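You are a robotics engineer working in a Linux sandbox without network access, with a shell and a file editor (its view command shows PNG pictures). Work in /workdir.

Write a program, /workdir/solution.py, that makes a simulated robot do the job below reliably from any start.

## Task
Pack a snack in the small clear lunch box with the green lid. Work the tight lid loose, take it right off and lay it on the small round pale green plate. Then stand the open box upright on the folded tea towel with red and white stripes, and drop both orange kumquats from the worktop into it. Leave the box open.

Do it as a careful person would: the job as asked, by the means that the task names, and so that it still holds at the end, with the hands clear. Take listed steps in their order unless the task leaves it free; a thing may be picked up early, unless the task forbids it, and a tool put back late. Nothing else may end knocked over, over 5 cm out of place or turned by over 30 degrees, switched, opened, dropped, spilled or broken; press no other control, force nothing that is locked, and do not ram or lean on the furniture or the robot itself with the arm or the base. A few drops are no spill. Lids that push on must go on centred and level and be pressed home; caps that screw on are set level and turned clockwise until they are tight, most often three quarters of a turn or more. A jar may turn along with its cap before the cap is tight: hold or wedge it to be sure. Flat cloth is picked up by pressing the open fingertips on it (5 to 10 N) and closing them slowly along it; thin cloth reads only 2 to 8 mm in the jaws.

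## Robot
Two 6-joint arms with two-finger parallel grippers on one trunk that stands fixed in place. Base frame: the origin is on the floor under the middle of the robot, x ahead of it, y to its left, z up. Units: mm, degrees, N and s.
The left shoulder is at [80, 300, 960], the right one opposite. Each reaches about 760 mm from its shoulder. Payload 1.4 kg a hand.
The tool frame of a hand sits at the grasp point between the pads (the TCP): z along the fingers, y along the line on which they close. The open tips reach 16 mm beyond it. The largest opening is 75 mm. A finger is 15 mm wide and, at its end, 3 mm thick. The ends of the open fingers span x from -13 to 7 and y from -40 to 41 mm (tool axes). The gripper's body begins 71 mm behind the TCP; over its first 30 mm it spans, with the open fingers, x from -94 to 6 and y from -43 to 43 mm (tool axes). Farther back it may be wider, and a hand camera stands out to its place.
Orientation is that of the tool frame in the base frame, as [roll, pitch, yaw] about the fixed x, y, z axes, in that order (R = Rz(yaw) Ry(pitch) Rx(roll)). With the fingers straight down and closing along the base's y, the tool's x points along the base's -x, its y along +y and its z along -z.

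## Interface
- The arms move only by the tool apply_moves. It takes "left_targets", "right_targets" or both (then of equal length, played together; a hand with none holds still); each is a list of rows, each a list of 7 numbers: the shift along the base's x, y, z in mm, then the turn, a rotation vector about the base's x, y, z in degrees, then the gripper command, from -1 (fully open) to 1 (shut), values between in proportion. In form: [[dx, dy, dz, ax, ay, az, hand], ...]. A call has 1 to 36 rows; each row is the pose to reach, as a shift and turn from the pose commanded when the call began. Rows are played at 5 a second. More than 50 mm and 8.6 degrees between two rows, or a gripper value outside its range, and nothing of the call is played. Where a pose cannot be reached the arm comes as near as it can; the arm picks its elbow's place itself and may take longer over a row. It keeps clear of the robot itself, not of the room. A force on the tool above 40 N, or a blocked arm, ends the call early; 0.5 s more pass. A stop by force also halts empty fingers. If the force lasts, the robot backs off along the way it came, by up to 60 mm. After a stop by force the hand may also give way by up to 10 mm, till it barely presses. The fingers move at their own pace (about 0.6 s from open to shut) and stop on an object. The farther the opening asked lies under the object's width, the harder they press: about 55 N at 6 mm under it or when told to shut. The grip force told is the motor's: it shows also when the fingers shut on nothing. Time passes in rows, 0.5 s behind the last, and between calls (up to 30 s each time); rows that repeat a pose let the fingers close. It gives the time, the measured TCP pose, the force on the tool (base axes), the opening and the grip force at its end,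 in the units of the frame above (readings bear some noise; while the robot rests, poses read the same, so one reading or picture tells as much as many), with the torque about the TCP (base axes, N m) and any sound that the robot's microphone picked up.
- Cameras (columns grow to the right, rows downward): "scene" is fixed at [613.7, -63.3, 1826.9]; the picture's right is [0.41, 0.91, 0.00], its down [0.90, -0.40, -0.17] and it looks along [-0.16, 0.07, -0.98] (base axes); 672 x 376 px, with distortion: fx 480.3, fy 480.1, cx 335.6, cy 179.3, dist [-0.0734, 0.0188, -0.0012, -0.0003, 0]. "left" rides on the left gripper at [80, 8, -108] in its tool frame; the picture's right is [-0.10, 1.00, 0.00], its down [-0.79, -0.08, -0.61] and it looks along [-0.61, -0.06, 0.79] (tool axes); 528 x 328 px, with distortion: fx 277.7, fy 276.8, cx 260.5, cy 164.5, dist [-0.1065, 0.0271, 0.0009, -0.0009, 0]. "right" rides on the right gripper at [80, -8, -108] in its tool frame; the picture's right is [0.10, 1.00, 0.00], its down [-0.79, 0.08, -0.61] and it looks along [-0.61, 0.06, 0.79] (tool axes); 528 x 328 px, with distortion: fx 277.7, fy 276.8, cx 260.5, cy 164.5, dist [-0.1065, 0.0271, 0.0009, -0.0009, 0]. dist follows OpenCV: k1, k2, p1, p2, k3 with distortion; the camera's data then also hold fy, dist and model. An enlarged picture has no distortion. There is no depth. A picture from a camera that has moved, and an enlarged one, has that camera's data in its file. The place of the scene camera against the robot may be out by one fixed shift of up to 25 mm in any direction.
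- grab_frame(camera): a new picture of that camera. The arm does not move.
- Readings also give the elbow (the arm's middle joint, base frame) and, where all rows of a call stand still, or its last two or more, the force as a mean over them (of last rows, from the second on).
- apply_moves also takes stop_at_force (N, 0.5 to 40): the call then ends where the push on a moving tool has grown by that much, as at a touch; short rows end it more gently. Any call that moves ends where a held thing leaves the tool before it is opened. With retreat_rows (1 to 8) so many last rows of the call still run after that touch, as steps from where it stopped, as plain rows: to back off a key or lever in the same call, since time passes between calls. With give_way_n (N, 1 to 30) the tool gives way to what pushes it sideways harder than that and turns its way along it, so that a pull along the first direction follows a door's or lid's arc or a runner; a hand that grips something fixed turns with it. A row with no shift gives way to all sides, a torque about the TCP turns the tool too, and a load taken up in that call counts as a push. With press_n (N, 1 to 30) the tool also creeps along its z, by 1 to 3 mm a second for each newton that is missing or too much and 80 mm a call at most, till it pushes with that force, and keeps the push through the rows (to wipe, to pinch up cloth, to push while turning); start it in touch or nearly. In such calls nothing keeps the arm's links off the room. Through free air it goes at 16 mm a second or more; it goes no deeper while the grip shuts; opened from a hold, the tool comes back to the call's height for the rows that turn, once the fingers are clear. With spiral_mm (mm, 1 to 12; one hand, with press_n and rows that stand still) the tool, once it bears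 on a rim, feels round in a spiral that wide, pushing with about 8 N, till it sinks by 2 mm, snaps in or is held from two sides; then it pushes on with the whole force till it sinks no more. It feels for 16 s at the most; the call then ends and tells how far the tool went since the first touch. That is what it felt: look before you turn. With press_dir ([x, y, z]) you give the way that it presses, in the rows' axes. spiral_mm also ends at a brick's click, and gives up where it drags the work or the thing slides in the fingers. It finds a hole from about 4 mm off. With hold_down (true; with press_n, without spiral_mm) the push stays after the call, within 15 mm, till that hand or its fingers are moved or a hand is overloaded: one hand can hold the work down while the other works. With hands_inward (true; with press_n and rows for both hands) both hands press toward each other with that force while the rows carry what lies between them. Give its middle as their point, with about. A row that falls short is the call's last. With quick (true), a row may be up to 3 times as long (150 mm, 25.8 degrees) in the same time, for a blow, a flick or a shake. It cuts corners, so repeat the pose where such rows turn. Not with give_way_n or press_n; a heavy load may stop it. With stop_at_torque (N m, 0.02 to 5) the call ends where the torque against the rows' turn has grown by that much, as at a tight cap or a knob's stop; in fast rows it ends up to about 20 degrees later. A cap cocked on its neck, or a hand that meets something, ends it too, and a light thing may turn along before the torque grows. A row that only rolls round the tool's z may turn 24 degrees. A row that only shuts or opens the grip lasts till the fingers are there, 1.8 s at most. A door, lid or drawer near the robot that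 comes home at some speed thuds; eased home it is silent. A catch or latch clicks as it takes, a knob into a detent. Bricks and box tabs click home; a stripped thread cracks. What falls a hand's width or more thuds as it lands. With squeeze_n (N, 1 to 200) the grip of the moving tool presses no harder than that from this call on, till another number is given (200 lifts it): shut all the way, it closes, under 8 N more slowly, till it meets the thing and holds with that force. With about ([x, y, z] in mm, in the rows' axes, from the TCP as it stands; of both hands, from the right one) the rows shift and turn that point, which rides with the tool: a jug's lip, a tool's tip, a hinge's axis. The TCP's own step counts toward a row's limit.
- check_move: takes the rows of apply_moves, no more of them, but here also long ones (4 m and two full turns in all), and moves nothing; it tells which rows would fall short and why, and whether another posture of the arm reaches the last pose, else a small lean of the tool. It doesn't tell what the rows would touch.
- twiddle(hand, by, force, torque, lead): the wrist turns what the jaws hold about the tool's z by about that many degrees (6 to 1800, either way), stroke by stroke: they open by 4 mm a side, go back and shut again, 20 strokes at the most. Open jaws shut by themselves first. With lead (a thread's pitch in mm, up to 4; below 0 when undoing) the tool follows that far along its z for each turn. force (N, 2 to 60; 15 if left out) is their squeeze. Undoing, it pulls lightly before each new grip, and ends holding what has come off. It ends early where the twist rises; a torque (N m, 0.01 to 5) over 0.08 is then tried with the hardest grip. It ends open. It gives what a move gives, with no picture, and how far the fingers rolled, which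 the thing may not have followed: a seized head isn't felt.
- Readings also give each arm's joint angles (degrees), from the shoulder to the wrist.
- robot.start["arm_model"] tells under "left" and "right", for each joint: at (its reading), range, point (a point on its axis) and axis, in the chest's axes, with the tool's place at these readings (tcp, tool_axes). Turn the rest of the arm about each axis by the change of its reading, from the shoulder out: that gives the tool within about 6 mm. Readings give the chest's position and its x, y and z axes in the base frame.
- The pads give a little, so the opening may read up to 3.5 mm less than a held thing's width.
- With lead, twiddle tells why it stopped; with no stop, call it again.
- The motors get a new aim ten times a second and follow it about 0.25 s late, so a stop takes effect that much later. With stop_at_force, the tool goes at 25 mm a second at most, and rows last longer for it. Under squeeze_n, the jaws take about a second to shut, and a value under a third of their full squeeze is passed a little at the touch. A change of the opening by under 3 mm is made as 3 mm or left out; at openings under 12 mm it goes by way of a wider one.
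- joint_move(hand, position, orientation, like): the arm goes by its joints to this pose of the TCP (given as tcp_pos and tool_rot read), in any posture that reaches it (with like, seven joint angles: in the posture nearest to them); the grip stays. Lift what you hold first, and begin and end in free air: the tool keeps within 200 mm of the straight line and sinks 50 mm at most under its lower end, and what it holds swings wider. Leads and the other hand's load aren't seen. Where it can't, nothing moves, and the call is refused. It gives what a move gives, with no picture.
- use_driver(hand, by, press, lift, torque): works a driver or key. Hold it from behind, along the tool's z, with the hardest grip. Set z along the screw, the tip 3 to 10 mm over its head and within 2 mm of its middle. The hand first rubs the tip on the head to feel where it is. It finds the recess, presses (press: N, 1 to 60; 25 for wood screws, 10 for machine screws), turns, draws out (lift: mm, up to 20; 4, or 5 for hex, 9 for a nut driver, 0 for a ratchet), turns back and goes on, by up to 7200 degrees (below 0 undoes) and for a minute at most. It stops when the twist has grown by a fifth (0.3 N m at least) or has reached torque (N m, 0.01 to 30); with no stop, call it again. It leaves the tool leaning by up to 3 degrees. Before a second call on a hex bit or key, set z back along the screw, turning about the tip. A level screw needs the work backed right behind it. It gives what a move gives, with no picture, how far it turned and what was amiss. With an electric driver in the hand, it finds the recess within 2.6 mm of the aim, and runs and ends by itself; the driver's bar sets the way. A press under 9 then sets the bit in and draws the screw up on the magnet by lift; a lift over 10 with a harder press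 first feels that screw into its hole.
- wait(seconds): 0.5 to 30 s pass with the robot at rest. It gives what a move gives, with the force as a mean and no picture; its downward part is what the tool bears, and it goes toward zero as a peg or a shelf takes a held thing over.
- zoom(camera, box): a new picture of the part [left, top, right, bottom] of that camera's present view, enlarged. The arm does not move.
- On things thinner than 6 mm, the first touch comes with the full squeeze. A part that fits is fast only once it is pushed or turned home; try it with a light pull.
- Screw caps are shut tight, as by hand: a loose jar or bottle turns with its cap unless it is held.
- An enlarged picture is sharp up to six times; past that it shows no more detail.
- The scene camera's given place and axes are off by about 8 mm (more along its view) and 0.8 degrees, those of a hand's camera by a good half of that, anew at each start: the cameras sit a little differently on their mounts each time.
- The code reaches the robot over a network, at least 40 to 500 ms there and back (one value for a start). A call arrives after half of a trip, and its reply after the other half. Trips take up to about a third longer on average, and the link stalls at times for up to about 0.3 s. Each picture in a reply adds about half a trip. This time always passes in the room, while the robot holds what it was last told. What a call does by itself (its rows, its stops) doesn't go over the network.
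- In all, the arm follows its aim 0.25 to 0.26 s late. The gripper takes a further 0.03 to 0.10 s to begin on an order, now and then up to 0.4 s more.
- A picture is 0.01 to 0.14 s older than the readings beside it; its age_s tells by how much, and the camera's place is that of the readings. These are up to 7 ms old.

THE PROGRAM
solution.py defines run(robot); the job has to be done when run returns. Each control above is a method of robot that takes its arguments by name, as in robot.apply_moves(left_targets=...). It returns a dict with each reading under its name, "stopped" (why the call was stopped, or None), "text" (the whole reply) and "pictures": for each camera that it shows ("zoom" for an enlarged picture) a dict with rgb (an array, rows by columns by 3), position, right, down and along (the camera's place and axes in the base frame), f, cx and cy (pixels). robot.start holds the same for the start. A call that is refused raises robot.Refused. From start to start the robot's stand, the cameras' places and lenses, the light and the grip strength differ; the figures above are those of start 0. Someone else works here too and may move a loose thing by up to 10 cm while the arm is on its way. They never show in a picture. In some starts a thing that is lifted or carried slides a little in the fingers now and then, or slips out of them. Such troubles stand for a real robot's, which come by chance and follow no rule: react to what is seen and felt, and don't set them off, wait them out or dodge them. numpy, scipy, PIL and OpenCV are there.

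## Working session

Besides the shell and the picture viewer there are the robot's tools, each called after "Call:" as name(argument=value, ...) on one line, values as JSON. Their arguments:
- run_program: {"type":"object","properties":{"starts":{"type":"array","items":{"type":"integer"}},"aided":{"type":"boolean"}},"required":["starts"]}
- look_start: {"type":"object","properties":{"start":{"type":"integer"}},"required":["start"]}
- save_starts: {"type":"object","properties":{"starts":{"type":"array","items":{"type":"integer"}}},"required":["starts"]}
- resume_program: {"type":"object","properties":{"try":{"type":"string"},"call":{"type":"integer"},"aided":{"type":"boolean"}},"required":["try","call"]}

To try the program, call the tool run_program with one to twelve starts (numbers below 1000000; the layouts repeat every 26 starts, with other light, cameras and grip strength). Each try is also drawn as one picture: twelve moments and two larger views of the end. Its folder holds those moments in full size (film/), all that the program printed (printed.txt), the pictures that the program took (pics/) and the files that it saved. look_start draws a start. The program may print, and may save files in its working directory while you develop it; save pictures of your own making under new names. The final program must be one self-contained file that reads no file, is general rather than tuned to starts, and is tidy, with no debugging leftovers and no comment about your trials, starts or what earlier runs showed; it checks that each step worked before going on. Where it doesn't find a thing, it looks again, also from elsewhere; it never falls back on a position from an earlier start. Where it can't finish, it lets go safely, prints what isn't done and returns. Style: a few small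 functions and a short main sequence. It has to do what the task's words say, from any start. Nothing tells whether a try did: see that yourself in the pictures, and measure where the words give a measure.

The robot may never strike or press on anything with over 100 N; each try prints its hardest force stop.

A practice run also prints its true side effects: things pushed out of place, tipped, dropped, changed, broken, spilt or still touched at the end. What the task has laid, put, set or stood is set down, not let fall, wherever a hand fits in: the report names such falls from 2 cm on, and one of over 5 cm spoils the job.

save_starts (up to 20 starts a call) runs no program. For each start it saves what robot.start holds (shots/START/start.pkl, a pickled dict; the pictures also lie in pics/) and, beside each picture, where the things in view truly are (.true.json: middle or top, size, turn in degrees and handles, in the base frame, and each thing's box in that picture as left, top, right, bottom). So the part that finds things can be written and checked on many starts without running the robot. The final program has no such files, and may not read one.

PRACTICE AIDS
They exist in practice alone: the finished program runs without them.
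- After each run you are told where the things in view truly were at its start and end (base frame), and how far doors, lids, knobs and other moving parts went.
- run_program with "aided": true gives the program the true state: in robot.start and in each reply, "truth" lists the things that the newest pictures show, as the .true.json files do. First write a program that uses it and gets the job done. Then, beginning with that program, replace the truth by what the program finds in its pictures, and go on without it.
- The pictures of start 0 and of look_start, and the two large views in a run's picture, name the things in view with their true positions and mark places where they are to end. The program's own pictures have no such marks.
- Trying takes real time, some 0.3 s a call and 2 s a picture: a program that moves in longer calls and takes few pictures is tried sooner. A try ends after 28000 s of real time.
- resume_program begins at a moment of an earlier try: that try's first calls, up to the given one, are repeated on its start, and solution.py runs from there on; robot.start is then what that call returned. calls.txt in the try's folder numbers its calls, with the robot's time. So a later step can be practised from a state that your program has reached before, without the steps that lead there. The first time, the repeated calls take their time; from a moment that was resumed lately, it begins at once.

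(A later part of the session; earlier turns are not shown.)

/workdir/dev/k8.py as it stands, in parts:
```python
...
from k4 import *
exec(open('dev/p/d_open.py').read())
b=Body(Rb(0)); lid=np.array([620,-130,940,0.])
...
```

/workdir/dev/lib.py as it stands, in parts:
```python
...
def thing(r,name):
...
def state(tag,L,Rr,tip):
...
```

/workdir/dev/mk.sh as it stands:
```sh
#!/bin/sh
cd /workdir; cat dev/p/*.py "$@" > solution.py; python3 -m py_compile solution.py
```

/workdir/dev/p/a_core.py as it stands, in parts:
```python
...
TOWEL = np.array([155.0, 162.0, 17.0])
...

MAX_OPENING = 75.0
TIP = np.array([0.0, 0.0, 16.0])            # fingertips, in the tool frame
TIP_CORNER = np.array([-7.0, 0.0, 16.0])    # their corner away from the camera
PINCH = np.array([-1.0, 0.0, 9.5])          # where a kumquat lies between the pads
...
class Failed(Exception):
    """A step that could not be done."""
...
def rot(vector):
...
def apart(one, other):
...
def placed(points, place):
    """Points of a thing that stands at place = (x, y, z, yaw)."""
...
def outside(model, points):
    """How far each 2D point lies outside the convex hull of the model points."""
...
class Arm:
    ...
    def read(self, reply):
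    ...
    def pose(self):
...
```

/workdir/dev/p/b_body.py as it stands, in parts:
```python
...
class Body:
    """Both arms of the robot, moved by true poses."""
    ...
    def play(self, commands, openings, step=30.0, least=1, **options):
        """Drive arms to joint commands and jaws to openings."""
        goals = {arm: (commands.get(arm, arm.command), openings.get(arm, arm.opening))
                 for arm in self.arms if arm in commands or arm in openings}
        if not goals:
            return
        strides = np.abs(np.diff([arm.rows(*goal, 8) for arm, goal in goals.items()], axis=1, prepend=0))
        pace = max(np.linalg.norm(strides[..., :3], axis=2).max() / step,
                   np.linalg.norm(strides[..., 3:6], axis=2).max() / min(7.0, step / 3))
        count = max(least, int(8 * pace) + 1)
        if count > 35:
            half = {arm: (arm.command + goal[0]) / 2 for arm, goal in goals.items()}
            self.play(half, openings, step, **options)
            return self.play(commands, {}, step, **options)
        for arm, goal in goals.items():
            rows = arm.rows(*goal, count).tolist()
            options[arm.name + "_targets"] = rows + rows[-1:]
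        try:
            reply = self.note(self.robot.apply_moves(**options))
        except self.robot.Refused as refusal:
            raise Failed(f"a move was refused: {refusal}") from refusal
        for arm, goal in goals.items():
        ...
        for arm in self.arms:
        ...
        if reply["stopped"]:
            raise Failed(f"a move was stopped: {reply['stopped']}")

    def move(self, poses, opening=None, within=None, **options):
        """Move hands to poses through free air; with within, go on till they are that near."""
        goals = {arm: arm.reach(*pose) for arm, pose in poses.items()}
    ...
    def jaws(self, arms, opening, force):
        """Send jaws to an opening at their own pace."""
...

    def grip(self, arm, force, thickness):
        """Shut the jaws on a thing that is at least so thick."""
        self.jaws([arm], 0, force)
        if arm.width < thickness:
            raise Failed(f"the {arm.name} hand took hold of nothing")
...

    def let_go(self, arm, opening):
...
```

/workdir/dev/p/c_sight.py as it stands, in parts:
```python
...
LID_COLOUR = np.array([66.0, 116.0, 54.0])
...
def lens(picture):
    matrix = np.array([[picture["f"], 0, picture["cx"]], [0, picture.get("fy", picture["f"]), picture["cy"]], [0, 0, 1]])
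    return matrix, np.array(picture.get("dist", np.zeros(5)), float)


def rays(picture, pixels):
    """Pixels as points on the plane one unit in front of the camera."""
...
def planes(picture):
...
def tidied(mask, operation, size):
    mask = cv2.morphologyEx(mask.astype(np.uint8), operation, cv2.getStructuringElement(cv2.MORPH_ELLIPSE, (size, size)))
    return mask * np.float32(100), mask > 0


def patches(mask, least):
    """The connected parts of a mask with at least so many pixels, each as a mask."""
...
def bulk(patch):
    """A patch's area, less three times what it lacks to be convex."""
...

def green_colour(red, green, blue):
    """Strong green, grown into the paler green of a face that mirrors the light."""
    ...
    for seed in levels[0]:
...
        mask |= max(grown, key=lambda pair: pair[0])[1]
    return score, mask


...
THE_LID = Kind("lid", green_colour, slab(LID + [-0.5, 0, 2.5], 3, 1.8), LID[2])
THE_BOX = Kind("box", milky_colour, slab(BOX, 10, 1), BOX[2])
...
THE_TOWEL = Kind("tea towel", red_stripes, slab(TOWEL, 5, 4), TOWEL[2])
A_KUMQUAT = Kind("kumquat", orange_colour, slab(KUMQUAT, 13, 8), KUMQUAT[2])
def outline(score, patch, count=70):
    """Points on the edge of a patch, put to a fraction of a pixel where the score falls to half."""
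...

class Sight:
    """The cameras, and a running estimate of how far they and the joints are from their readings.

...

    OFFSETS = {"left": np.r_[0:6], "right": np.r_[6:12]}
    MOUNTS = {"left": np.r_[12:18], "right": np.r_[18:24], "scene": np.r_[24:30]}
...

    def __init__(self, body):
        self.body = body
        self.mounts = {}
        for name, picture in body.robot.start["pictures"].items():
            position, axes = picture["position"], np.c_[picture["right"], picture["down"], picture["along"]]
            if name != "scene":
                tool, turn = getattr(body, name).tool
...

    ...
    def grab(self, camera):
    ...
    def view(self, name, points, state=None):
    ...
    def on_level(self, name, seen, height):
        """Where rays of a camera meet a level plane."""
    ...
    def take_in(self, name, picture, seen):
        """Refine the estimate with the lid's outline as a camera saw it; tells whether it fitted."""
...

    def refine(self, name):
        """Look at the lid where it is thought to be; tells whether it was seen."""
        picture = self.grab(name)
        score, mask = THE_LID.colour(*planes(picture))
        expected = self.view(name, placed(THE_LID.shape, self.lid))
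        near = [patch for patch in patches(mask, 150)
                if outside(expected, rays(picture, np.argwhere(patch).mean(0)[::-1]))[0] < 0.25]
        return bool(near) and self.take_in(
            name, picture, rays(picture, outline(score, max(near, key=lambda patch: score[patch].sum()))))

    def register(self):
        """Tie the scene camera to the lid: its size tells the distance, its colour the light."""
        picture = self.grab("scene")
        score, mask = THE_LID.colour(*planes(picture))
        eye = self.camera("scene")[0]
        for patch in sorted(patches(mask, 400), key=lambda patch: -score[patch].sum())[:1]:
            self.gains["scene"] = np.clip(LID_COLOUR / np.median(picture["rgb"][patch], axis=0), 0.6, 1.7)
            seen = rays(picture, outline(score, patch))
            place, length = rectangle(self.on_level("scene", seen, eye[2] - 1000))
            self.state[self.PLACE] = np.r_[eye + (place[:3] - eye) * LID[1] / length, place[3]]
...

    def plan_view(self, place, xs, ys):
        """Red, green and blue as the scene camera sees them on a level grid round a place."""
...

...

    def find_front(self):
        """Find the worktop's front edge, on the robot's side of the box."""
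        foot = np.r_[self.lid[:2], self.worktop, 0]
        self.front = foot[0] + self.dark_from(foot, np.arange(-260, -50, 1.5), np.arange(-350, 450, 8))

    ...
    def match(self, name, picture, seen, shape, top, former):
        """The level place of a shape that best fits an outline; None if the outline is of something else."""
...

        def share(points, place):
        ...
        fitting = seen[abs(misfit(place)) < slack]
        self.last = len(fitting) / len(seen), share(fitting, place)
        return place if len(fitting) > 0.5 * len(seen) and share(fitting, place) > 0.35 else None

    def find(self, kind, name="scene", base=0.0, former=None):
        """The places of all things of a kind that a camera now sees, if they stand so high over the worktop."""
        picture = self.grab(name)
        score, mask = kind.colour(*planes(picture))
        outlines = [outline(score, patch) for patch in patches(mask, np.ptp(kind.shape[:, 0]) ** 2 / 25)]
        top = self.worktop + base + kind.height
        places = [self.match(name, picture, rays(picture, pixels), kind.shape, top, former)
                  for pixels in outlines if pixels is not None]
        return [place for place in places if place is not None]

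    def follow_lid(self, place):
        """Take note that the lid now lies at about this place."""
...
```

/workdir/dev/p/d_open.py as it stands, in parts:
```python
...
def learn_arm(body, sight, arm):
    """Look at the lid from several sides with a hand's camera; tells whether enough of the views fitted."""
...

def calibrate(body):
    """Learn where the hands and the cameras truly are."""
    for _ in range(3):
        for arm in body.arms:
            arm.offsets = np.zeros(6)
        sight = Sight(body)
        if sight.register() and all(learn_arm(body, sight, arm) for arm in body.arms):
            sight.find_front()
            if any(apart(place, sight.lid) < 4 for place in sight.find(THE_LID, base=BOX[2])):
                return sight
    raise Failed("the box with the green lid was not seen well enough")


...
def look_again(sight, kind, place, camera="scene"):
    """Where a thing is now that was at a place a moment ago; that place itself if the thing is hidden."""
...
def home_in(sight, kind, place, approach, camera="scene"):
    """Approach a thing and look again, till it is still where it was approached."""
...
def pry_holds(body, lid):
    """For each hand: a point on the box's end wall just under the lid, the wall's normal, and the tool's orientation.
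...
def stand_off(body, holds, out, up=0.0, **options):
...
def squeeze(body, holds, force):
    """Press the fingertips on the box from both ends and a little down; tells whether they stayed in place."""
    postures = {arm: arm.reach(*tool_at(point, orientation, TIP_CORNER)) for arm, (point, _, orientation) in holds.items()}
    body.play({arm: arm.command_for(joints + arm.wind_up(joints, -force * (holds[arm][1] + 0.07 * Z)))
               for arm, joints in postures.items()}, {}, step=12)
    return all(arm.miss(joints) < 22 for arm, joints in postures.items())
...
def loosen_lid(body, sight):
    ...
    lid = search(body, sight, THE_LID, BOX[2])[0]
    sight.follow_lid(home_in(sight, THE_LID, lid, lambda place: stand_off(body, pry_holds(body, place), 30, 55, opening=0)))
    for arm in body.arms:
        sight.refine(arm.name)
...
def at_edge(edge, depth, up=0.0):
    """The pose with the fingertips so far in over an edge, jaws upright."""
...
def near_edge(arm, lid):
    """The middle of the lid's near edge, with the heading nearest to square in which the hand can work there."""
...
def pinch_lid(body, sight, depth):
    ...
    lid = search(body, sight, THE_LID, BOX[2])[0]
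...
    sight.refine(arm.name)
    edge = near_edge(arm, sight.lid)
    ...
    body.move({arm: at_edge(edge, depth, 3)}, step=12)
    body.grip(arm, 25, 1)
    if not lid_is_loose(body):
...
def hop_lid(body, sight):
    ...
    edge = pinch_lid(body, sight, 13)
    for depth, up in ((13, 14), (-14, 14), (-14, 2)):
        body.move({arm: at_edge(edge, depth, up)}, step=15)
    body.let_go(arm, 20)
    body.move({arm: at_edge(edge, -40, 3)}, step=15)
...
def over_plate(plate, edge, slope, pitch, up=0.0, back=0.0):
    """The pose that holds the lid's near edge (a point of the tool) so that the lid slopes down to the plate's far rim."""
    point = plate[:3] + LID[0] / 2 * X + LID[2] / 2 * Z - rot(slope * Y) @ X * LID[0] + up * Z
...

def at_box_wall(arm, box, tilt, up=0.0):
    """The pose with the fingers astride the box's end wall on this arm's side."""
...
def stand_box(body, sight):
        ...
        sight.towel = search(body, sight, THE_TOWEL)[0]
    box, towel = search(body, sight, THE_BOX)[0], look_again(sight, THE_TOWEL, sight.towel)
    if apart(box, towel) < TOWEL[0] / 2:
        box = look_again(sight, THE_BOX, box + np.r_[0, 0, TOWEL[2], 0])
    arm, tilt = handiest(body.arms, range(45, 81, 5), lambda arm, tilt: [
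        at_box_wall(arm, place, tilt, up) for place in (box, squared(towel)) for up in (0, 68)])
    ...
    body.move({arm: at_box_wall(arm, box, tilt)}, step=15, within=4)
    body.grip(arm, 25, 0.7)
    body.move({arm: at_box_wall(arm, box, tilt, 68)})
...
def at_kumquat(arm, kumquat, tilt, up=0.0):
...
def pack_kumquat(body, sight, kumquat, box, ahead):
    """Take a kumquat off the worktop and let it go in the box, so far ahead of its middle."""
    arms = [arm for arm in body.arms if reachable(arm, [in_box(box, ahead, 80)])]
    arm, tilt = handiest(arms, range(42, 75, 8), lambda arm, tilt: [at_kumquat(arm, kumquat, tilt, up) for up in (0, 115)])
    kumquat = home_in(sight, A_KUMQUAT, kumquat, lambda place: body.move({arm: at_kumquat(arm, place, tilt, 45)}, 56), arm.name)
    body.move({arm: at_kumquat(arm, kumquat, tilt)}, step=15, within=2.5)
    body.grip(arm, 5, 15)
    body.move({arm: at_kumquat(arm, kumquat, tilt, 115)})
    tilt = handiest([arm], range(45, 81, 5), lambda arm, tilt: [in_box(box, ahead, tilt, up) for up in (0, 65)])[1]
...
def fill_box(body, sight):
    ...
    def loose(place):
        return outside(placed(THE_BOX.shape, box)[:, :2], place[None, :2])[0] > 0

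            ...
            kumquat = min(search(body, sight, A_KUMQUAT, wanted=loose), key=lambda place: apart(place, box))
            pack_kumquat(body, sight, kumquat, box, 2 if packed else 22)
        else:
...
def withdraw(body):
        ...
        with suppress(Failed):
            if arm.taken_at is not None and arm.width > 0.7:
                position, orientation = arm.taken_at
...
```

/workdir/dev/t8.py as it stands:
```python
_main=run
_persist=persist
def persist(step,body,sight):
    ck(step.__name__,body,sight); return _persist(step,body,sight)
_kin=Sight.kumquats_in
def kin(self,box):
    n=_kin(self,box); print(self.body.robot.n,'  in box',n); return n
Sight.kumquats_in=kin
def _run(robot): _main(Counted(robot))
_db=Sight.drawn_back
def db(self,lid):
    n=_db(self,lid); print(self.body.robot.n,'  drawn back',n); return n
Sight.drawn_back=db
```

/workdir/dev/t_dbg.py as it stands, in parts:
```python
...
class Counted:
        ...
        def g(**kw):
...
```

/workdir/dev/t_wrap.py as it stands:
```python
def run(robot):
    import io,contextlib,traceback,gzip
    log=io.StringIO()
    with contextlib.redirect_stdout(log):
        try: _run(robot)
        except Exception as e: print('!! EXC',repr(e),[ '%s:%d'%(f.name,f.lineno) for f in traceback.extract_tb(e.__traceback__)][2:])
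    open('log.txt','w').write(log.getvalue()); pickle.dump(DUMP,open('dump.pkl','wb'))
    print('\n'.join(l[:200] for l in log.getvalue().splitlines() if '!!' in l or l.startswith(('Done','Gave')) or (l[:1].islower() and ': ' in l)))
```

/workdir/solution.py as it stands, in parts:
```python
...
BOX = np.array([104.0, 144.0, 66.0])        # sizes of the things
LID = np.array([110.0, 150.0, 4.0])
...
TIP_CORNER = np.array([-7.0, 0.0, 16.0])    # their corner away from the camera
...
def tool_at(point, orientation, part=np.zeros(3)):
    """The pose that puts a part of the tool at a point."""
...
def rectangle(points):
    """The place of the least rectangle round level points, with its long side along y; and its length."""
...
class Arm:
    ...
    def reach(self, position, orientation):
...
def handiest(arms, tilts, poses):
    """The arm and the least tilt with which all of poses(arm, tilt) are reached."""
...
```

```bash
cd /workdir; python3 - <<'E'
p='dev/p/a_core.py'; s=open(p).read()
s=s.replace("MAX_OPENING = 75.0\n","MAX_OPENING = 75.0\nEMPTY = 0.8                                 # shut jaws that read less hold nothing\n")
open(p,'w').write(s)
p='dev/p/b_body.py'; s=open(p).read()
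s=s.replace('''            raise Failed(f"a move was stopped: {reply['stopped']}")
''','''            raise Failed(f"a move was stopped: {reply['stopped']}")
        if any(arm.taken_at is not None and arm.width < EMPTY for arm in goals):
            raise Failed("a hand lost what it held")
''')
s=s.replace('''    def grip(self, arm, force, thickness):
        """Shut the jaws on a thing that is at least so thick."""
''','''    def grip(self, arm, force):
''').replace("if arm.width < thickness:","if arm.width < EMPTY:")
open(p,'w').write(s)
p='dev/p/d_open.py'; s=open(p).read()
s=s.replace("body.grip(arm, 25, 1)","body.grip(arm, 25)").replace("body.grip(arm, 25, 0.7)","body.grip(arm, 25)").replace("body.grip(arm, 5, 15)","body.grip(arm, 5)").replace("arm.width > 0.7","arm.width > EMPTY")
s=s.replace('''    box, towel = search(body, sight, THE_BOX)[0], look_again(sight, THE_TOWEL, sight.towel)
    if apart(box, towel) < TOWEL[0] / 2:
        box = look_again(sight, THE_BOX, box + np.r_[0, 0, TOWEL[2], 0])
''','''    towel = sight.towel = look_again(sight, THE_TOWEL, sight.towel)
    box = with_level(sight, THE_BOX, search(body, sight, THE_BOX)[0])
''')
s=s.replace('''def at_box_wall(''','''def within(kind, place, point):
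    """Whether a point lies over a thing."""
    return outside(placed(kind.shape, place)[:, :2], point[None, :2])[0] < 0


def with_level(sight, kind, place):
    """The place of a thing that was taken to lie on the worktop, but may lie on the towel."""
    return look_again(sight, kind, place + [0, 0, TOWEL[2], 0]) if within(THE_TOWEL, sight.towel, place) else place


def at_box_wall(''',1)
s=s.replace("return outside(placed(THE_BOX.shape, box)[:, :2], place[None, :2])[0] > 0","return not within(THE_BOX, box, place)")
s=s.replace("pack_kumquat(body, sight, kumquat, box, 2 if packed else 22)","pack_kumquat(body, sight, with_level(sight, A_KUMQUAT, kumquat), box, 2 if packed else 22)")
s=s.replace("def within(kind","def lies_over(kind").replace("if within(THE_TOWEL","if lies_over(THE_TOWEL").replace("not within(THE_BOX","not lies_over(THE_BOX")
open(p,'w').write(s)
E
cat > dev/t_move.py <<'E'
_search=search
USED=set(); RNG=[]
def search(body,sight,kind,base=0.0,wanted=lambda place: True):
    f=_search(body,sight,kind,base,wanted); who=sys._getframe(1).f_code.co_name
    if not RNG: RNG.append(np.random.default_rng(int(abs(body.robot.start['pictures']['scene']['position'][0])*10)))
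    if who in ('loosen_lid','pinch_lid','lay_lid','stand_box') or kind is A_KUMQUAT:
        if (who,kind.name) not in USED:
            USED.add((who,kind.name))
            while True:
                a=RNG[0].uniform(0,6.28); o=RNG[0].uniform(25,100)*np.array([np.cos(a),np.sin(a),0,0])
                if f[0][0]+o[0]-np.ptp(kind.shape[:,0])/2>sight.front: break
            print('!! fake',who,kind.name,o[:2]); f=[p+o for p in f]
    return f
E
cat > dev/t_slip.py <<'E'
_move=Body.move
USED=set()
def move(self,poses,*a,**k):
    who=sys._getframe(1).f_code.co_name
    for arm in poses:
        if arm.taken_at is not None and who in ('lay_lid','stand_box','pack_kumquat') and (who not in USED or who=='pack_kumquat' and 'k2' not in USED and arm.pose()[0][2]>arm.taken_at[0][2]+50):
            p,r=arm.pose()
            if who in USED:
                USED.add('k2'); g=poses[arm][0]; _move(self,{arm:(np.r_[g[0]-92,g[1]-30,p[2]],r)},within=2);  _move(self,{arm:(np.r_[g[0]-92,g[1]-30,p[2]-85],r)},within=2)
            else: _move(self,{arm:(p+[-5,5,18],rot([0,0,6])@r)},within=3)
            USED.add(who)
            t=arm.taken_at; self.let_go(arm,arm.width+14); p,r=arm.pose(); _move(self,{arm:(p-28*r[:,2],r)}); self.jaws([arm],0,25); arm.taken_at=t
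            print('!! slip',who)
    return _move(self,poses,*a,**k)
Body.move=move
E
dev/mk.sh dev/t_dbg.py dev/t8.py dev/t_move.py dev/t_wrap.py
```

```text
(no output)
```

Call:
run_program(starts=[57,58,59,60], aided=true)

```text
start 57: the program ran to its end; ended at 223 s after 152 calls; force stops 0; side effects: none; picture: runs/050_start57/film.png
truly, at the start (base frame, mm): food box middle [620.0, -80.0, 903.0], turned -90.0 degrees; folded tea towel middle [660.0, 120.0, 878.0], turned -90.0 degrees; kumquat middle [530.0, 20.0, 883.0], turned -90.0 degrees; kumquat middle [529.0, 100.0, 883.0], turned -90.0 degrees; small plate middle [600.0, -280.0, 880.0], turned -90.0 degrees; food box lid middle [620.0, -80.0, 938.0], turned -90.0 degrees; peninsula top drawer middle [737.0, 168.0, 708.0], slid to 0.0 (shut 0.0, open 450.0); rice bowl middle [822.0, -300.0, 897.0], turned -90.0 degrees; peninsula cupboard door middle [539.0, -416.0, 479.0], turned to 0.0 degrees (shut 0.0, open 88.0); tumbler middle [835.0, 230.0, 925.0], turned -90.0 degrees
truly, at the end (base frame, mm): food box middle [659.0, 121.0, 920.0], turned -91.0 degrees; folded tea towel middle [660.0, 120.0, 878.0], turned -90.0 degrees; kumquat middle [658.0, 113.0, 903.0], turned -77.0 degrees; kumquat middle [691.0, 118.0, 903.0], turned -88.0 degrees; food box lid middle [595.0, -280.0, 892.0], turned -87.0 degrees; small plate middle [601.0, -280.0, 880.0], turned -90.0 degrees
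truly, parts that move: peninsula top drawer slides from 0 (shut) to 450 (open) mm: 0 at the start, 0 to 0 on the way, 0 at the end; peninsula cupboard door turns from 0 (shut) to 88 (open) degrees: 0 at the start, 0 to 0 on the way, 0 at the end; peninsula middle drawer slides from 0 (shut) to 450 (open) mm: 0 at the start, 0 to 0 on the way, 0 at the end
!! fake loosen_lid lid [51.9 50.7]
   !! 36 ['heard: pop'] None 59.5 loosen_lid:688<free_lid:769
!! fake pinch_lid lid [ 20.3 -27. ]
!! fake lay_lid plate [80.1 10.3]
!! fake stand_box tea towel [-57.2 -34.1]
!! fake stand_box box [-20.3 -68.2]
!! fake fill_box kumquat [62.9 36.1]
fill_box: the left hand took hold of nothing
Done.

start 58: the program ran to its end; ended at 188 s after 147 calls; force stops 0; side effects: none; picture: runs/050_start58/film.png
truly, at the start (base frame, mm): food box middle [620.0, -130.0, 903.0], turned -90.0 degrees; folded tea towel middle [660.0, 70.0, 878.0], turned -90.0 degrees; kumquat middle [530.0, -30.0, 883.0], turned -90.0 degrees; kumquat middle [529.0, 50.0, 883.0], turned -90.0 degrees; small plate middle [600.0, -330.0, 880.0], turned -90.0 degrees; food box lid middle [620.0, -130.0, 938.0], turned -90.0 degrees; peninsula top drawer middle [737.0, 118.0, 708.0], slid to 0.0 (shut 0.0, open 450.0); rice bowl middle [822.0, -350.0, 897.0], turned -90.0 degrees; tumbler middle [845.0, 300.0, 925.0], turned -90.0 degrees
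truly, at the end (base frame, mm): food box middle [660.0, 68.0, 920.0], turned -91.0 degrees; folded tea towel middle [660.0, 70.0, 878.0], turned -90.0 degrees; kumquat middle [682.0, 64.0, 903.0], turned -62.0 degrees; kumquat middle [654.0, 60.0, 904.0], turned -74.0 degrees; food box lid middle [608.0, -331.0, 892.0], turned -91.0 degrees; small plate middle [601.0, -330.0, 880.0], turned -90.0 degrees
truly, parts that move: peninsula top drawer slides from 0 (shut) to 450 (open) mm: 0 at the start, 0 to 0 on the way, 0 at the end; peninsula middle drawer slides from 0 (shut) to 450 (open) mm: 0 at the start, 0 to 0 on the way, 0 at the end; peninsula cupboard door turns from 0 (shut) to 88 (open) degrees: 0 at the start, 0 to 0 on the way, 0 at the end
!! fake loosen_lid lid [ 79.1 -31.7]
   !! 38 ['heard: pop'] None 55.9 loosen_lid:688<free_lid:769
!! fake pinch_lid lid [  8.9 -43.9]
!! fake lay_lid plate [-26.7   7.4]
!! fake stand_box tea towel [-30.  -26.1]
!! fake stand_box box [ 52.8 -58.2]
!! fake fill_box kumquat [ 24.5 -64.1]
Done.

start 59: the program ran to its end; ended at 242 s after 172 calls; force stops 0; side effects: none; picture: runs/050_start59/film.png
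truly, at the start (base frame, mm): food box middle [620.0, -30.0, 903.0], turned -90.0 degrees; folded tea towel middle [660.0, 170.0, 878.0], turned -90.0 degrees; kumquat middle [530.0, 70.0, 883.0], turned -90.0 degrees; kumquat middle [529.0, 150.0, 883.0], turned -90.0 degrees; small plate middle [600.0, -230.0, 880.0], turned -90.0 degrees; food box lid middle [620.0, -30.0, 938.0], turned -90.0 degrees; peninsula top drawer middle [737.0, 218.0, 708.0], slid to 0.0 (shut 0.0, open 450.0); rice bowl middle [822.0, -250.0, 897.0], turned -90.0 degrees; peninsula cupboard door middle [539.0, -366.0, 479.0], turned to 0.0 degrees (shut 0.0, open 88.0); tumbler middle [835.0, 280.0, 925.0], turned -90.0 degrees
truly, at the end (base frame, mm): food box middle [657.0, 166.0, 920.0], turned -90.0 degrees; folded tea towel middle [661.0, 170.0, 878.0], turned -90.0 degrees; kumquat middle [654.0, 159.0, 903.0], turned -71.0 degrees; kumquat middle [678.0, 172.0, 904.0], turned -79.0 degrees; food box lid middle [603.0, -234.0, 892.0], turned -92.0 degrees; small plate middle [600.0, -230.0, 880.0], turned -90.0 degrees
truly, parts that move: peninsula top drawer slides from 0 (shut) to 450 (open) mm: 0 at the start, 0 to 0 on the way, 0 at the end; peninsula cupboard door turns from 0 (shut) to 88 (open) degrees: 0 at the start, 0 to 0 on the way, 0 at the end; peninsula middle drawer slides from 0 (shut) to 450 (open) mm: 0 at the start, 0 to 0 on the way, 0 at the end
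!! fake loosen_lid lid [-22.6  11.2]
   !! 48 ['heard: pop'] None 71.0 loosen_lid:688<free_lid:769
!! fake pinch_lid lid [-29.  -46.3]
free_lid: the lid did not come free
!! fake lay_lid plate [74.7 42. ]
!! fake stand_box tea towel [-19.2  89.8]
!! fake stand_box box [92.5  9.4]
!! fake fill_box kumquat [-19.3  58.9]
Done.

start 60: the program ran to its end; ended at 246 s after 170 calls; force stops 0; side effects: none; picture: runs/050_start60/film.png
truly, at the start (base frame, mm): food box middle [620.0, -80.0, 903.0], turned -90.0 degrees; folded tea towel middle [660.0, 120.0, 878.0], turned -90.0 degrees; kumquat middle [530.0, 20.0, 883.0], turned -90.0 degrees; kumquat middle [529.0, 100.0, 883.0], turned -90.0 degrees; small plate middle [600.0, -280.0, 880.0], turned -90.0 degrees; food box lid middle [620.0, -80.0, 938.0], turned -90.0 degrees; peninsula top drawer middle [737.0, 168.0, 708.0], slid to 0.0 (shut 0.0, open 450.0); rice bowl middle [822.0, -300.0, 897.0], turned -90.0 degrees; tumbler middle [835.0, 230.0, 925.0], turned -90.0 degrees; peninsula cupboard door middle [539.0, -416.0, 479.0], turned to 0.0 degrees (shut 0.0, open 88.0); tumbler middle [845.0, 350.0, 925.0], turned -90.0 degrees
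truly, at the end (base frame, mm): food box middle [658.0, 117.0, 920.0], turned -90.0 degrees; folded tea towel middle [660.0, 120.0, 878.0], turned -90.0 degrees; kumquat middle [659.0, 110.0, 903.0], turned -56.0 degrees; kumquat middle [692.0, 108.0, 903.0], turned -83.0 degrees; food box lid middle [594.0, -282.0, 892.0], turned -90.0 degrees; small plate middle [600.0, -280.0, 880.0], turned -90.0 degrees
truly, parts that move: peninsula top drawer slides from 0 (shut) to 450 (open) mm: 0 at the start, 0 to 0 on the way, 0 at the end; peninsula cupboard door turns from 0 (shut) to 88 (open) degrees: 0 at the start, 0 to 0 on the way, 0 at the end; peninsula middle drawer slides from 0 (shut) to 450 (open) mm: 0 at the start, 0 to 0 on the way, 0 at the end
!! fake loosen_lid lid [-56.   30.7]
   !! 58 ['heard: pop'] None 87.7 loosen_lid:688<free_lid:769
!! fake pinch_lid lid [28.3 23.8]
!! fake lay_lid plate [-15.9 -87.3]
!! fake stand_box tea towel [ 23.2 -32.5]
!! fake stand_box box [ -9.8 -59.1]
!! fake fill_box kumquat [ 9.8 44. ]
Done.
```

```bash
cd /workdir; sed -n '/heard: pop/,/CK lay_lid/p' runs/050_start59/log.txt | grep -v "see lid" | cut -c1-110 | head -64; dev/mk.sh dev/t_dbg.py dev/t8.py dev/t_slip.py dev/t_wrap.py
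```

```text
   !! 48 ['heard: pop'] None 71.0 loosen_lid:688<free_lid:769
      T food box lid [622, -34, 940] y0 t1
48 71s loosen_lid:688<free_lid:769 l [590.9  42.8 924.3] w23.9 F[-1  9  3] | r [590.9 -93.2 923.5] w23.7 F[ -2
      T food box lid [620, -34, 939] y1 t0
49 73s stand_off:661<loosen_lid:689 l [589.4  63.4 918.2] w23.9 F[ 3  0 -2] | r [ 593.7 -114.2  917.8] w23.9 F
52 75s stand_off:661<loosen_lid:692 l [569.5  78.9 976.5] w23.9 F[ 4 -2 -1] | r [ 574.1 -133.2  976.6] w23.9 F
56   drawn back 2.0
!! fake pinch_lid lid [-29.  -46.3]
58 87s home_in:633<pinch_lid:720 r [456.2 -78.4 994.5] w37.8 F[1 1 3]
60 88s home_in:633<pinch_lid:720 r [484.7 -32.3 996.1] w37.8 F[-2 -3  1]
63   refine right True [610.2 -28.3 937.2   1.4]
64 91s pinch_lid:723<hop_lid:735 r [542.8 -30.7 939.6] w37.8 F[-3 -2  3]
      T food box [628, -33, 903] y0 t0
      T food box lid [628, -33, 939] y1 t0
66 93s pinch_lid:725<hop_lid:735 r [568.5 -27.8 940.3] w37.8 F[-4 -2  2]
67 96s grip:268<pinch_lid:726 r [569.8 -28.  940.3] w2.7 F[-3 -2  2]
68 97s hop_lid:737<free_lid:771 r [568.4 -28.5 940.6] w2.7 F[ 4  3 -2]
      T food box [610, -38, 903] y0 t0
      T food box lid [601, -36, 947] y1 t0
69 99s hop_lid:737<free_lid:771 r [540.5 -30.4 947.9] w2.7 F[ 3  2 -3]
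      T food box lid [601, -38, 938] y1 t0
70 100s hop_lid:737<free_lid:771 r [540.5 -31.3 938.5] w2.7 F[-3 -3  2]
71 102s let_go:275<hop_lid:738 r [540.5 -31.3 938.4] w20.6 F[ 0 -1  1]
72 104s hop_lid:739<free_lid:771 r [516.8 -29.5 939.4] w20.6 F[ 3  2 -3]
73 105s hop_lid:740<free_lid:771 r [484.3 -32.7 995. ] w20.6 F[ 2  2 -1]
75   drawn back 8.0
free_lid: the lid did not come free
76 107s withdraw:908<persist:920 r [464.1 -32.4 995.6] w20.6 F[ 2  1 -2]
77 108s withdraw:908<persist:920 r [444.5 -33.7 996. ] w20.6 F[ 2  3 -2]
80   drawn back 8.0
82 119s rake_lid:752<free_lid:767 r [677.7 -27.5 981.9] w0.0 F[2 1 0]
84 121s rake_lid:754<free_lid:767 r [679.8 -29.1 931.5] w0.0 F[10  7  2]
      T food box [581, -41, 903] y0 t0
      T food box lid [568, -43, 938] y0 t0
85 123s rake_lid:755<free_lid:767 r [643.3 -35.  930.9] w0.0 F[6 4 1]
86 125s rake_lid:756<free_lid:767 r [652.  -31.6 984.1] w0.0 F[-8 -4 -1]
89   drawn back 11.0
91   drawn back 11.0
CK lay_lid call 91
```

Call:
run_program(starts=[57,58,59], aided=true)

```text
start 57: the program ran to its end; ended at 358 s after 242 calls; force stops 0; side effects: none; picture: runs/051_start57/film.png
truly, at the start (base frame, mm): food box middle [620.0, -80.0, 903.0], turned -90.0 degrees; folded tea towel middle [660.0, 120.0, 878.0], turned -90.0 degrees; kumquat middle [530.0, 20.0, 883.0], turned -90.0 degrees; kumquat middle [529.0, 100.0, 883.0], turned -90.0 degrees; small plate middle [600.0, -280.0, 880.0], turned -90.0 degrees; food box lid middle [620.0, -80.0, 938.0], turned -90.0 degrees; peninsula top drawer middle [737.0, 168.0, 708.0], slid to 0.0 (shut 0.0, open 450.0); rice bowl middle [822.0, -300.0, 897.0], turned -90.0 degrees; peninsula cupboard door middle [539.0, -416.0, 479.0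], turned to 0.0 degrees (shut 0.0, open 88.0); tumbler middle [835.0, 230.0, 925.0], turned -90.0 degrees
truly, at the end (base frame, mm): food box middle [668.0, 119.0, 920.0], turned -92.0 degrees; folded tea towel middle [666.0, 118.0, 878.0], turned -93.0 degrees; kumquat middle [667.0, 115.0, 903.0], turned -74.0 degrees; kumquat middle [702.0, 115.0, 903.0], turned -100.0 degrees; food box lid middle [595.0, -281.0, 892.0], turned -88.0 degrees; small plate middle [601.0, -280.0, 880.0], turned -90.0 degrees
truly, parts that move: peninsula top drawer slides from 0 (shut) to 450 (open) mm: 0 at the start, 0 to 0 on the way, 0 at the end; peninsula cupboard door turns from 0 (shut) to 88 (open) degrees: 0 at the start, 0 to 0 on the way, 0 at the end; peninsula middle drawer slides from 0 (shut) to 450 (open) mm: 0 at the start, 0 to 0 on the way, 0 at the end
   !! 45 ['heard: pop'] None 69.9 loosen_lid:688<free_lid:769
   !! 89 [] stopped in row 2 (right hand): the held thing left the tool; the commanded pose is now the measured one 125.2 lay_lid:786<persist:917
lay_lid: a move was stopped: stopped in row 2 (right hand): the held thing left the tool; the commanded pose is now the measured one
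!! slip stand_box
stand_box: the box was not found on the tea towel
!! slip pack_kumquat
fill_box: a hand lost what it held
!! slip pack_kumquat
fill_box: a hand lost what it held
Done.

start 58: the program ran to its end; ended at 311 s after 228 calls; force stops 0; side effects: none; picture: runs/051_start58/film.png
truly, at the start (base frame, mm): food box middle [620.0, -130.0, 903.0], turned -90.0 degrees; folded tea towel middle [660.0, 70.0, 878.0], turned -90.0 degrees; kumquat middle [530.0, -30.0, 883.0], turned -90.0 degrees; kumquat middle [529.0, 50.0, 883.0], turned -90.0 degrees; small plate middle [600.0, -330.0, 880.0], turned -90.0 degrees; food box lid middle [620.0, -130.0, 938.0], turned -90.0 degrees; peninsula top drawer middle [737.0, 118.0, 708.0], slid to 0.0 (shut 0.0, open 450.0); rice bowl middle [822.0, -350.0, 897.0], turned -90.0 degrees; tumbler middle [845.0, 300.0, 925.0], turned -90.0 degrees
truly, at the end (base frame, mm): food box middle [674.0, 72.0, 920.0], turned -88.0 degrees; folded tea towel middle [664.0, 72.0, 878.0], turned -89.0 degrees; kumquat middle [678.0, 79.0, 904.0], turned -67.0 degrees; kumquat middle [704.0, 76.0, 903.0], turned -107.0 degrees; food box lid middle [599.0, -335.0, 892.0], turned -90.0 degrees; small plate middle [600.0, -330.0, 880.0], turned -90.0 degrees
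truly, parts that move: peninsula top drawer slides from 0 (shut) to 450 (open) mm: 0 at the start, 0 to 0 on the way, 0 at the end; peninsula middle drawer slides from 0 (shut) to 450 (open) mm: 0 at the start, 0 to 0 on the way, 0 at the end; peninsula cupboard door turns from 0 (shut) to 88 (open) degrees: 0 at the start, 0 to 0 on the way, 0 at the end
   !! 36 ['heard: pop'] None 54.4 loosen_lid:688<free_lid:769
!! slip lay_lid
lay_lid: a hand lost what it held
!! slip stand_box
stand_box: a hand lost what it held
!! slip pack_kumquat
fill_box: a hand lost what it held
!! slip pack_kumquat
fill_box: a hand lost what it held
Done.

start 59: the program ran to its end; ended at 332 s after 230 calls; force stops 0; side effects: none; picture: runs/051_start59/film.png
truly, at the start (base frame, mm): food box middle [620.0, -30.0, 903.0], turned -90.0 degrees; folded tea towel middle [660.0, 170.0, 878.0], turned -90.0 degrees; kumquat middle [530.0, 70.0, 883.0], turned -90.0 degrees; kumquat middle [529.0, 150.0, 883.0], turned -90.0 degrees; small plate middle [600.0, -230.0, 880.0], turned -90.0 degrees; food box lid middle [620.0, -30.0, 938.0], turned -90.0 degrees; peninsula top drawer middle [737.0, 218.0, 708.0], slid to 0.0 (shut 0.0, open 450.0); rice bowl middle [822.0, -250.0, 897.0], turned -90.0 degrees; peninsula cupboard door middle [539.0, -366.0, 479.0], turned to 0.0 degrees (shut 0.0, open 88.0); tumbler middle [835.0, 280.0, 925.0], turned -90.0 degrees
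truly, at the end (base frame, mm): food box middle [659.0, 171.0, 920.0], turned -90.0 degrees; folded tea towel middle [661.0, 170.0, 878.0], turned -90.0 degrees; kumquat middle [659.0, 164.0, 903.0], turned -77.0 degrees; kumquat middle [682.0, 180.0, 903.0], turned -57.0 degrees; food box lid middle [601.0, -236.0, 892.0], turned -91.0 degrees; small plate middle [601.0, -230.0, 880.0], turned -90.0 degrees
truly, parts that move: peninsula top drawer slides from 0 (shut) to 450 (open) mm: 0 at the start, 0 to 0 on the way, 0 at the end; peninsula cupboard door turns from 0 (shut) to 88 (open) degrees: 0 at the start, 0 to 0 on the way, 0 at the end; peninsula middle drawer slides from 0 (shut) to 450 (open) mm: 0 at the start, 0 to 0 on the way, 0 at the end
   !! 43 ['heard: pop'] None 66.7 loosen_lid:688<free_lid:769
!! slip lay_lid
lay_lid: a hand lost what it held
!! slip stand_box
stand_box: a hand lost what it held
!! slip pack_kumquat
fill_box: a hand lost what it held
!! slip pack_kumquat
fill_box: a hand lost what it held
Done.
```

```bash
cd /workdir; sed -n '/hop_lid:735/,/lay_lid: a move/p' runs/051_start57/log.txt | cut -c1-120 | head -50; sed -n '/slip stand_box/,/not found on/p' runs/051_start57/log.txt | cut -c1-100 | head -14
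```

```text
59 89s pinch_lid:723<hop_lid:735 r [544.3 -88.8 938.3] w37.9 F[-3 -2  2]
60 90s pinch_lid:723<hop_lid:735 r [543.8 -86.9 935.2] w37.9 F[-2 -2  2]
61   see lid scene [610.7 -94.  935.5  -5.9] [1.0, 1.01]
      T food box [631, -83, 903] y-1 t0
      T food box lid [628, -85, 938] y-5 t0
62 92s pinch_lid:725<hop_lid:735 r [567.9 -88.6 936.6] w37.9 F[-3  0  1]
63 95s grip:268<pinch_lid:726 r [568.1 -88.4 936.3] w3.0 F[-3 -2  2]
      T food box lid [628, -87, 942] y-5 t1
64 97s hop_lid:737<free_lid:771 r [568.8 -90.3 941.1] w3.0 F[ 4  5 -5]
      T food box lid [603, -86, 950] y-5 t1
65 98s hop_lid:737<free_lid:771 r [542.4 -86.4 948.7] w3.0 F[ 2  2 -4]
      T food box lid [601, -88, 939] y-5 t0
66 100s hop_lid:737<free_lid:771 r [540.4 -89.4 935.6] w3.0 F[1 0 1]
67 101s let_go:275<hop_lid:738 r [540.4 -89.4 935.3] w19.9 F[1 0 1]
68 103s hop_lid:739<free_lid:771 r [516.  -84.9 935.6] w19.9 F[ 3  2 -3]
69 104s hop_lid:740<free_lid:771 r [486.7 -81.9 996. ] w19.9 F[ 3  2 -2]
70   see lid scene [593.6 -98.3 935.5  -6.4] [1.0, 1.0]
71   drawn back 30.0
CK lay_lid call 71
72   see plate scene [ 588.3 -290.3  885.5   85.5] [1.0, 0.74]
73   see lid scene [593.6 -98.3 935.5  -6.4] [1.0, 1.0]
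74 107s home_in:633<pinch_lid:720 r [469.3 -83.3 993.6] w37.9 F[ 3  2 -2]
75   see lid scene [593.6 -98.4 935.5  -6.4] [1.0, 1.0]
77   refine right True [593.5 -98.5 935.3  -6.4]
78 109s pinch_lid:723<lay_lid:786 r [526.8 -92.9 937.5] w37.9 F[-3 -1  3]
79 110s pinch_lid:723<lay_lid:786 r [527.2 -91.1 933.6] w37.9 F[-2 -2  2]
80 112s pinch_lid:723<lay_lid:786 r [526.1 -91.8 933.3] w37.9 F[ 2  1 -1]
81 113s pinch_lid:723<lay_lid:786 r [526.1 -92.4 934.8] w37.9 F[-1 -1 -3]
82 114s pinch_lid:723<lay_lid:786 r [527.8 -90.1 936.9] w37.9 F[ 0 -1 -2]
83   see lid scene [593.5 -98.5 935.3  -6.4] [1.0, 1.0]
84 116s pinch_lid:725<lay_lid:786 r [558.5 -93.7 933.9] w37.9 F[-2 -1  2]
      T food box lid [603, -86, 938] y-5 t1
85 119s grip:268<pinch_lid:726 r [560.9 -92.  934.7] w3.1 F[0 1 0]
      T food box lid [598, -76, 952] y1 t1
86 120s lay_lid:786<persist:917 r [556.3 -84.8 950.3] w3.1 F[ 3  2 -5]
      T food box lid [600, -76, 941] y1 t9
87 122s let_go:275<lay_lid:786 r [556.2 -85.1 949.1] w17.4 F[ 1  2 -4]
      T food box lid [590, -76, 941] y2 t8
88 123s lay_lid:786<persist:917 r [527.2 -85.9 952.3] w17.4 F[ 3  2 -3]
   !! 89 [] stopped in row 2 (right hand): the held thing left the tool; the commanded pose is now the measured one 125.
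      T food box lid [606, -76, 938] y1 t0
89 125s lay_lid:786<persist:917 r [526.7 -87.1 954.5] w0.0 F[-1  0  0]
lay_lid: a move was stopped: stopped in row 2 (right hand): the held thing left the tool; the commanded pose is now the 
!! slip stand_box
      T food box [651, -82, 946] y-1 t1
131 187s stand_box:834<persist:917 l [640.8 -23.5 976.3] w1.9 F[-4  3 -1]
132   see tea towel scene [657.1 109.2 882.1  88.8] [0.76, 0.9]
      T food box [677, 126, 943] y0 t2
      T folded tea towel [660, 122, 878] y2 t0
133 190s stand_box:837<persist:917 l [668.4 183.1 970.9] w1.9 F[ 7 -2  1]
      T food box [682, 125, 929] y0 t0
134 192s stand_box:838<persist:917 l [671.6 180.  954.7] w1.9 F[0 0 2]
      T food box [682, 124, 920] y0 t0
135 193s stand_box:838<persist:917 l [670.9 179.7 945.8] w1.9 F[0 0 1]
136 194s stand_box:838<persist:917 l [671.4 180.3 946.6] w1.9 F[-6  2  0]
      T food box [694, 123, 924] y0 t4
      T folded tea towel [666, 119, 878] y-3 t0
```

```bash
cd /workdir; cp -r dev/p dev/p_ctx6; python3 - <<'E'
def edit(p,pairs):
    s=open(p).read()
    for a,b in pairs:
        assert s.count(a)==1,(s.count(a),a)
        s=s.replace(a,b)
    open(p,'w').write(s)
def between(p,a,b):
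    s=open(p).read(); return s[s.index(a):s.index(b)]
p='dev/p/c_sight.py'
edit(p,[
('''    matrix = np.array([[picture["f"], 0, picture["cx"]], [0, picture.get("fy", picture["f"]), picture["cy"]], [0, 0, 1]])
''','''    fx, fy = picture["f"], picture.get("fy", picture["f"])
    matrix = np.array([[fx, 0, picture["cx"]], [0, fy, picture["cy"]], [0, 0, 1]])
'''),
('''    mask = cv2.morphologyEx(mask.astype(np.uint8), operation, cv2.getStructuringElement(cv2.MORPH_ELLIPSE, (size, size)))
''','''    disc = cv2.getStructuringElement(cv2.MORPH_ELLIPSE, (size, size))
    mask = cv2.morphologyEx(mask.astype(np.uint8), operation, disc)
'''),
('''        grown = [(0.9 ** i * bulk(patch), patch) for i, level in enumerate(levels) for patch in level if patch[seed].any()]
''','''        grown = [(0.9 ** i * bulk(patch), patch)
                 for i, level in enumerate(levels) for patch in level if patch[seed].any()]
'''),
('''def green_colour(''','''# Each colour test gives a score, which falls at the thing's edge, and a mask.

def green_colour('''),
('''class Sight:''','''def outlines(picture, kind, least):
    """The outlines, as rays, of the patches in a thing's colour; the strongest first."""
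    score, mask = kind.colour(*planes(picture))
    edges = [outline(score, patch) for patch in sorted(patches(mask, least), key=lambda patch: -score[patch].sum())]
    return [rays(picture, pixels) for pixels in edges if pixels is not None]


class Sight:'''),
(between(p,'    def refine(','    def plan_view('),'''    def refine(self, name):
        """Look at the lid where it is thought to be; tells whether it was seen."""
        picture = self.grab(name)
        expected = self.view(name, placed(THE_LID.shape, self.lid))
        near = [seen for seen in outlines(picture, THE_LID, 150) if outside(expected, seen.mean(0)[None])[0] < 0.25]
        return bool(near) and self.take_in(name, picture, near[0])

    def register(self, name):
        """Begin the estimate with a first look at the lid, whose distance is told by its size."""
        picture = self.grab(name)
        found = outlines(picture, THE_LID, 400)
        if not found:
            return False
        eye = self.camera(name)[0]
        place, length = rectangle(self.on_level(name, found[0], eye[2] - 1000))
        self.state[self.PLACE] = np.r_[eye + (place[:3] - eye) * LID[1] / length, place[3]]
        return self.take_in(name, picture, found[0])

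'''),
('''    def find_front(self):
        """Find the worktop's front edge, on the robot's side of the box."""
''','''    def survey(self):
        """Balance the scene camera's colours on the lid, and find the worktop's edge on the robot's side."""
        steps = np.arange(-40, 41, 8)
        self.gains["scene"] = np.clip(LID_COLOUR / np.median(self.plan_view(self.lid, steps, steps), (1, 2)), 0.6, 1.7)
'''),
("        self.last = len(fitting) / len(seen), share(fitting, place)\n",""),
('''        score, mask = kind.colour(*planes(picture))
        outlines = [outline(score, patch) for patch in patches(mask, np.ptp(kind.shape[:, 0]) ** 2 / 25)]
        top = self.worktop + base + kind.height
        places = [self.match(name, picture, rays(picture, pixels), kind.shape, top, former)
                  for pixels in outlines if pixels is not None]
''','''        places = [self.match(name, picture, seen, kind.shape, self.worktop + base + kind.height, former)
                  for seen in outlines(picture, kind, np.ptp(kind.shape[:, 0]) ** 2 / 25)]
'''),
('''        self.body = body
        self.mounts = {}
''','''        self.body = body
        for arm in body.arms:
            arm.offsets = np.zeros(6)
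        self.mounts = {}
'''),
('''    OFFSETS = {''','''    # Parts of the estimate: joint offsets, camera mounts, joint play in one picture, the lid's place.
    OFFSETS = {'''),
])
p='dev/p/d_open.py'
edit(p,[
(between(p,'def calibrate(','def search('),'''def calibrate(body):
    """Learn where the hands and the cameras truly are; begin anew if the box was missed or moved meanwhile."""
    for camera in ("scene", "scene", "right", "left"):
        sight = Sight(body)
        if sight.register(camera) and all(learn_arm(body, sight, arm) for arm in body.arms) and sight.refine("scene"):
            sight.survey()
            if any(apart(place, sight.lid) < 4 for place in sight.find(THE_LID, base=BOX[2])):
                return sight
    raise Failed("the box with the green lid was not seen well enough")


'''),
('''    postures = {arm: arm.reach(*tool_at(point, orientation, TIP_CORNER)) for arm, (point, _, orientation) in holds.items()}
''','''    postures = {arm: arm.reach(*tool_at(point, orientation, TIP_CORNER))
                for arm, (point, _, orientation) in holds.items()}
'''),
('''    sight.follow_lid(home_in(sight, THE_LID, lid, lambda place: stand_off(body, pry_holds(body, place), 30, 55, opening=0)))
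''','''    lid = home_in(sight, THE_LID, lid, lambda place: stand_off(body, pry_holds(body, place), 30, 55, opening=0))
    sight.follow_lid(lid)
'''),
('''    sight.follow_lid(home_in(sight, THE_LID, lid, lambda place: body.move({arm: at_edge(near_edge(arm, place), -70, 60)}, 38)))
''','''    lid = home_in(sight, THE_LID, lid, lambda place: body.move({arm: at_edge(near_edge(arm, place), -70, 60)}, 38))
    sight.follow_lid(lid)
'''),
('''    for depth, up in ((13, 14), (-14, 14), (-14, 2)):
        body.move({arm: at_edge(edge, depth, up)}, step=15)
''','''    body.move({arm: at_edge(edge, 13, 16)}, step=15, within=6)
    body.move({arm: at_edge(edge, -14, 16)}, step=15)
    body.move({arm: at_edge(edge, -14, 2)}, step=15)
'''),
('''    arm, tilt = handiest(arms, range(42, 75, 8), lambda arm, tilt: [at_kumquat(arm, kumquat, tilt, up) for up in (0, 115)])
    kumquat = home_in(sight, A_KUMQUAT, kumquat, lambda place: body.move({arm: at_kumquat(arm, place, tilt, 45)}, 56), arm.name)
''','''    arm, tilt = handiest(arms, range(42, 75, 8),
                         lambda arm, tilt: [at_kumquat(arm, kumquat, tilt, up) for up in (0, 115)])
    kumquat = home_in(sight, A_KUMQUAT, kumquat,
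                      lambda place: body.move({arm: at_kumquat(arm, place, tilt, 45)}, 56), arm.name)
'''),
('''The pose that holds the lid's near edge (a point of the tool) so that the lid slopes down to the plate's far rim.''',
 '''The pose in which the lid slopes from its near edge (a point of the tool) down to the plate's far rim.'''),
])
E
sed -i 's/find_front()/survey()/' dev/k3*.py dev/k4?.py; dev/mk.sh; awk 'length>120{print FILENAME":"FNR": "length}' solution.py; wc -l solution.py; python3 -m pyflakes solution.py 2>&1 | head; python3 dev/k37.py 2>&1 | grep -v "^[0-9]* [0-9.]* front [0-9]*$" | tail -5
cat > dev/t_hand.py <<'E'
_reg=Sight.register
def reg(self,name):
    if name=='scene': return False
    r=_reg(self,name); print('!! register',name,r,self.lid); return r
Sight.register=reg
E
dev/mk.sh dev/t_dbg.py dev/t8.py dev/t_hand.py dev/t_wrap.py
```

```text
950 solution.py
python3.13: No module named pyflakes
Traceback (most recent call last):
  File "/workdir/dev/k37.py", line 15, in <module>
    if not s.register(): print(k,'REGISTER FAILED'); continue
           ~~~~~~~~~~^^
TypeError: Sight.register() missing 1 required positional argument: 'name'
```

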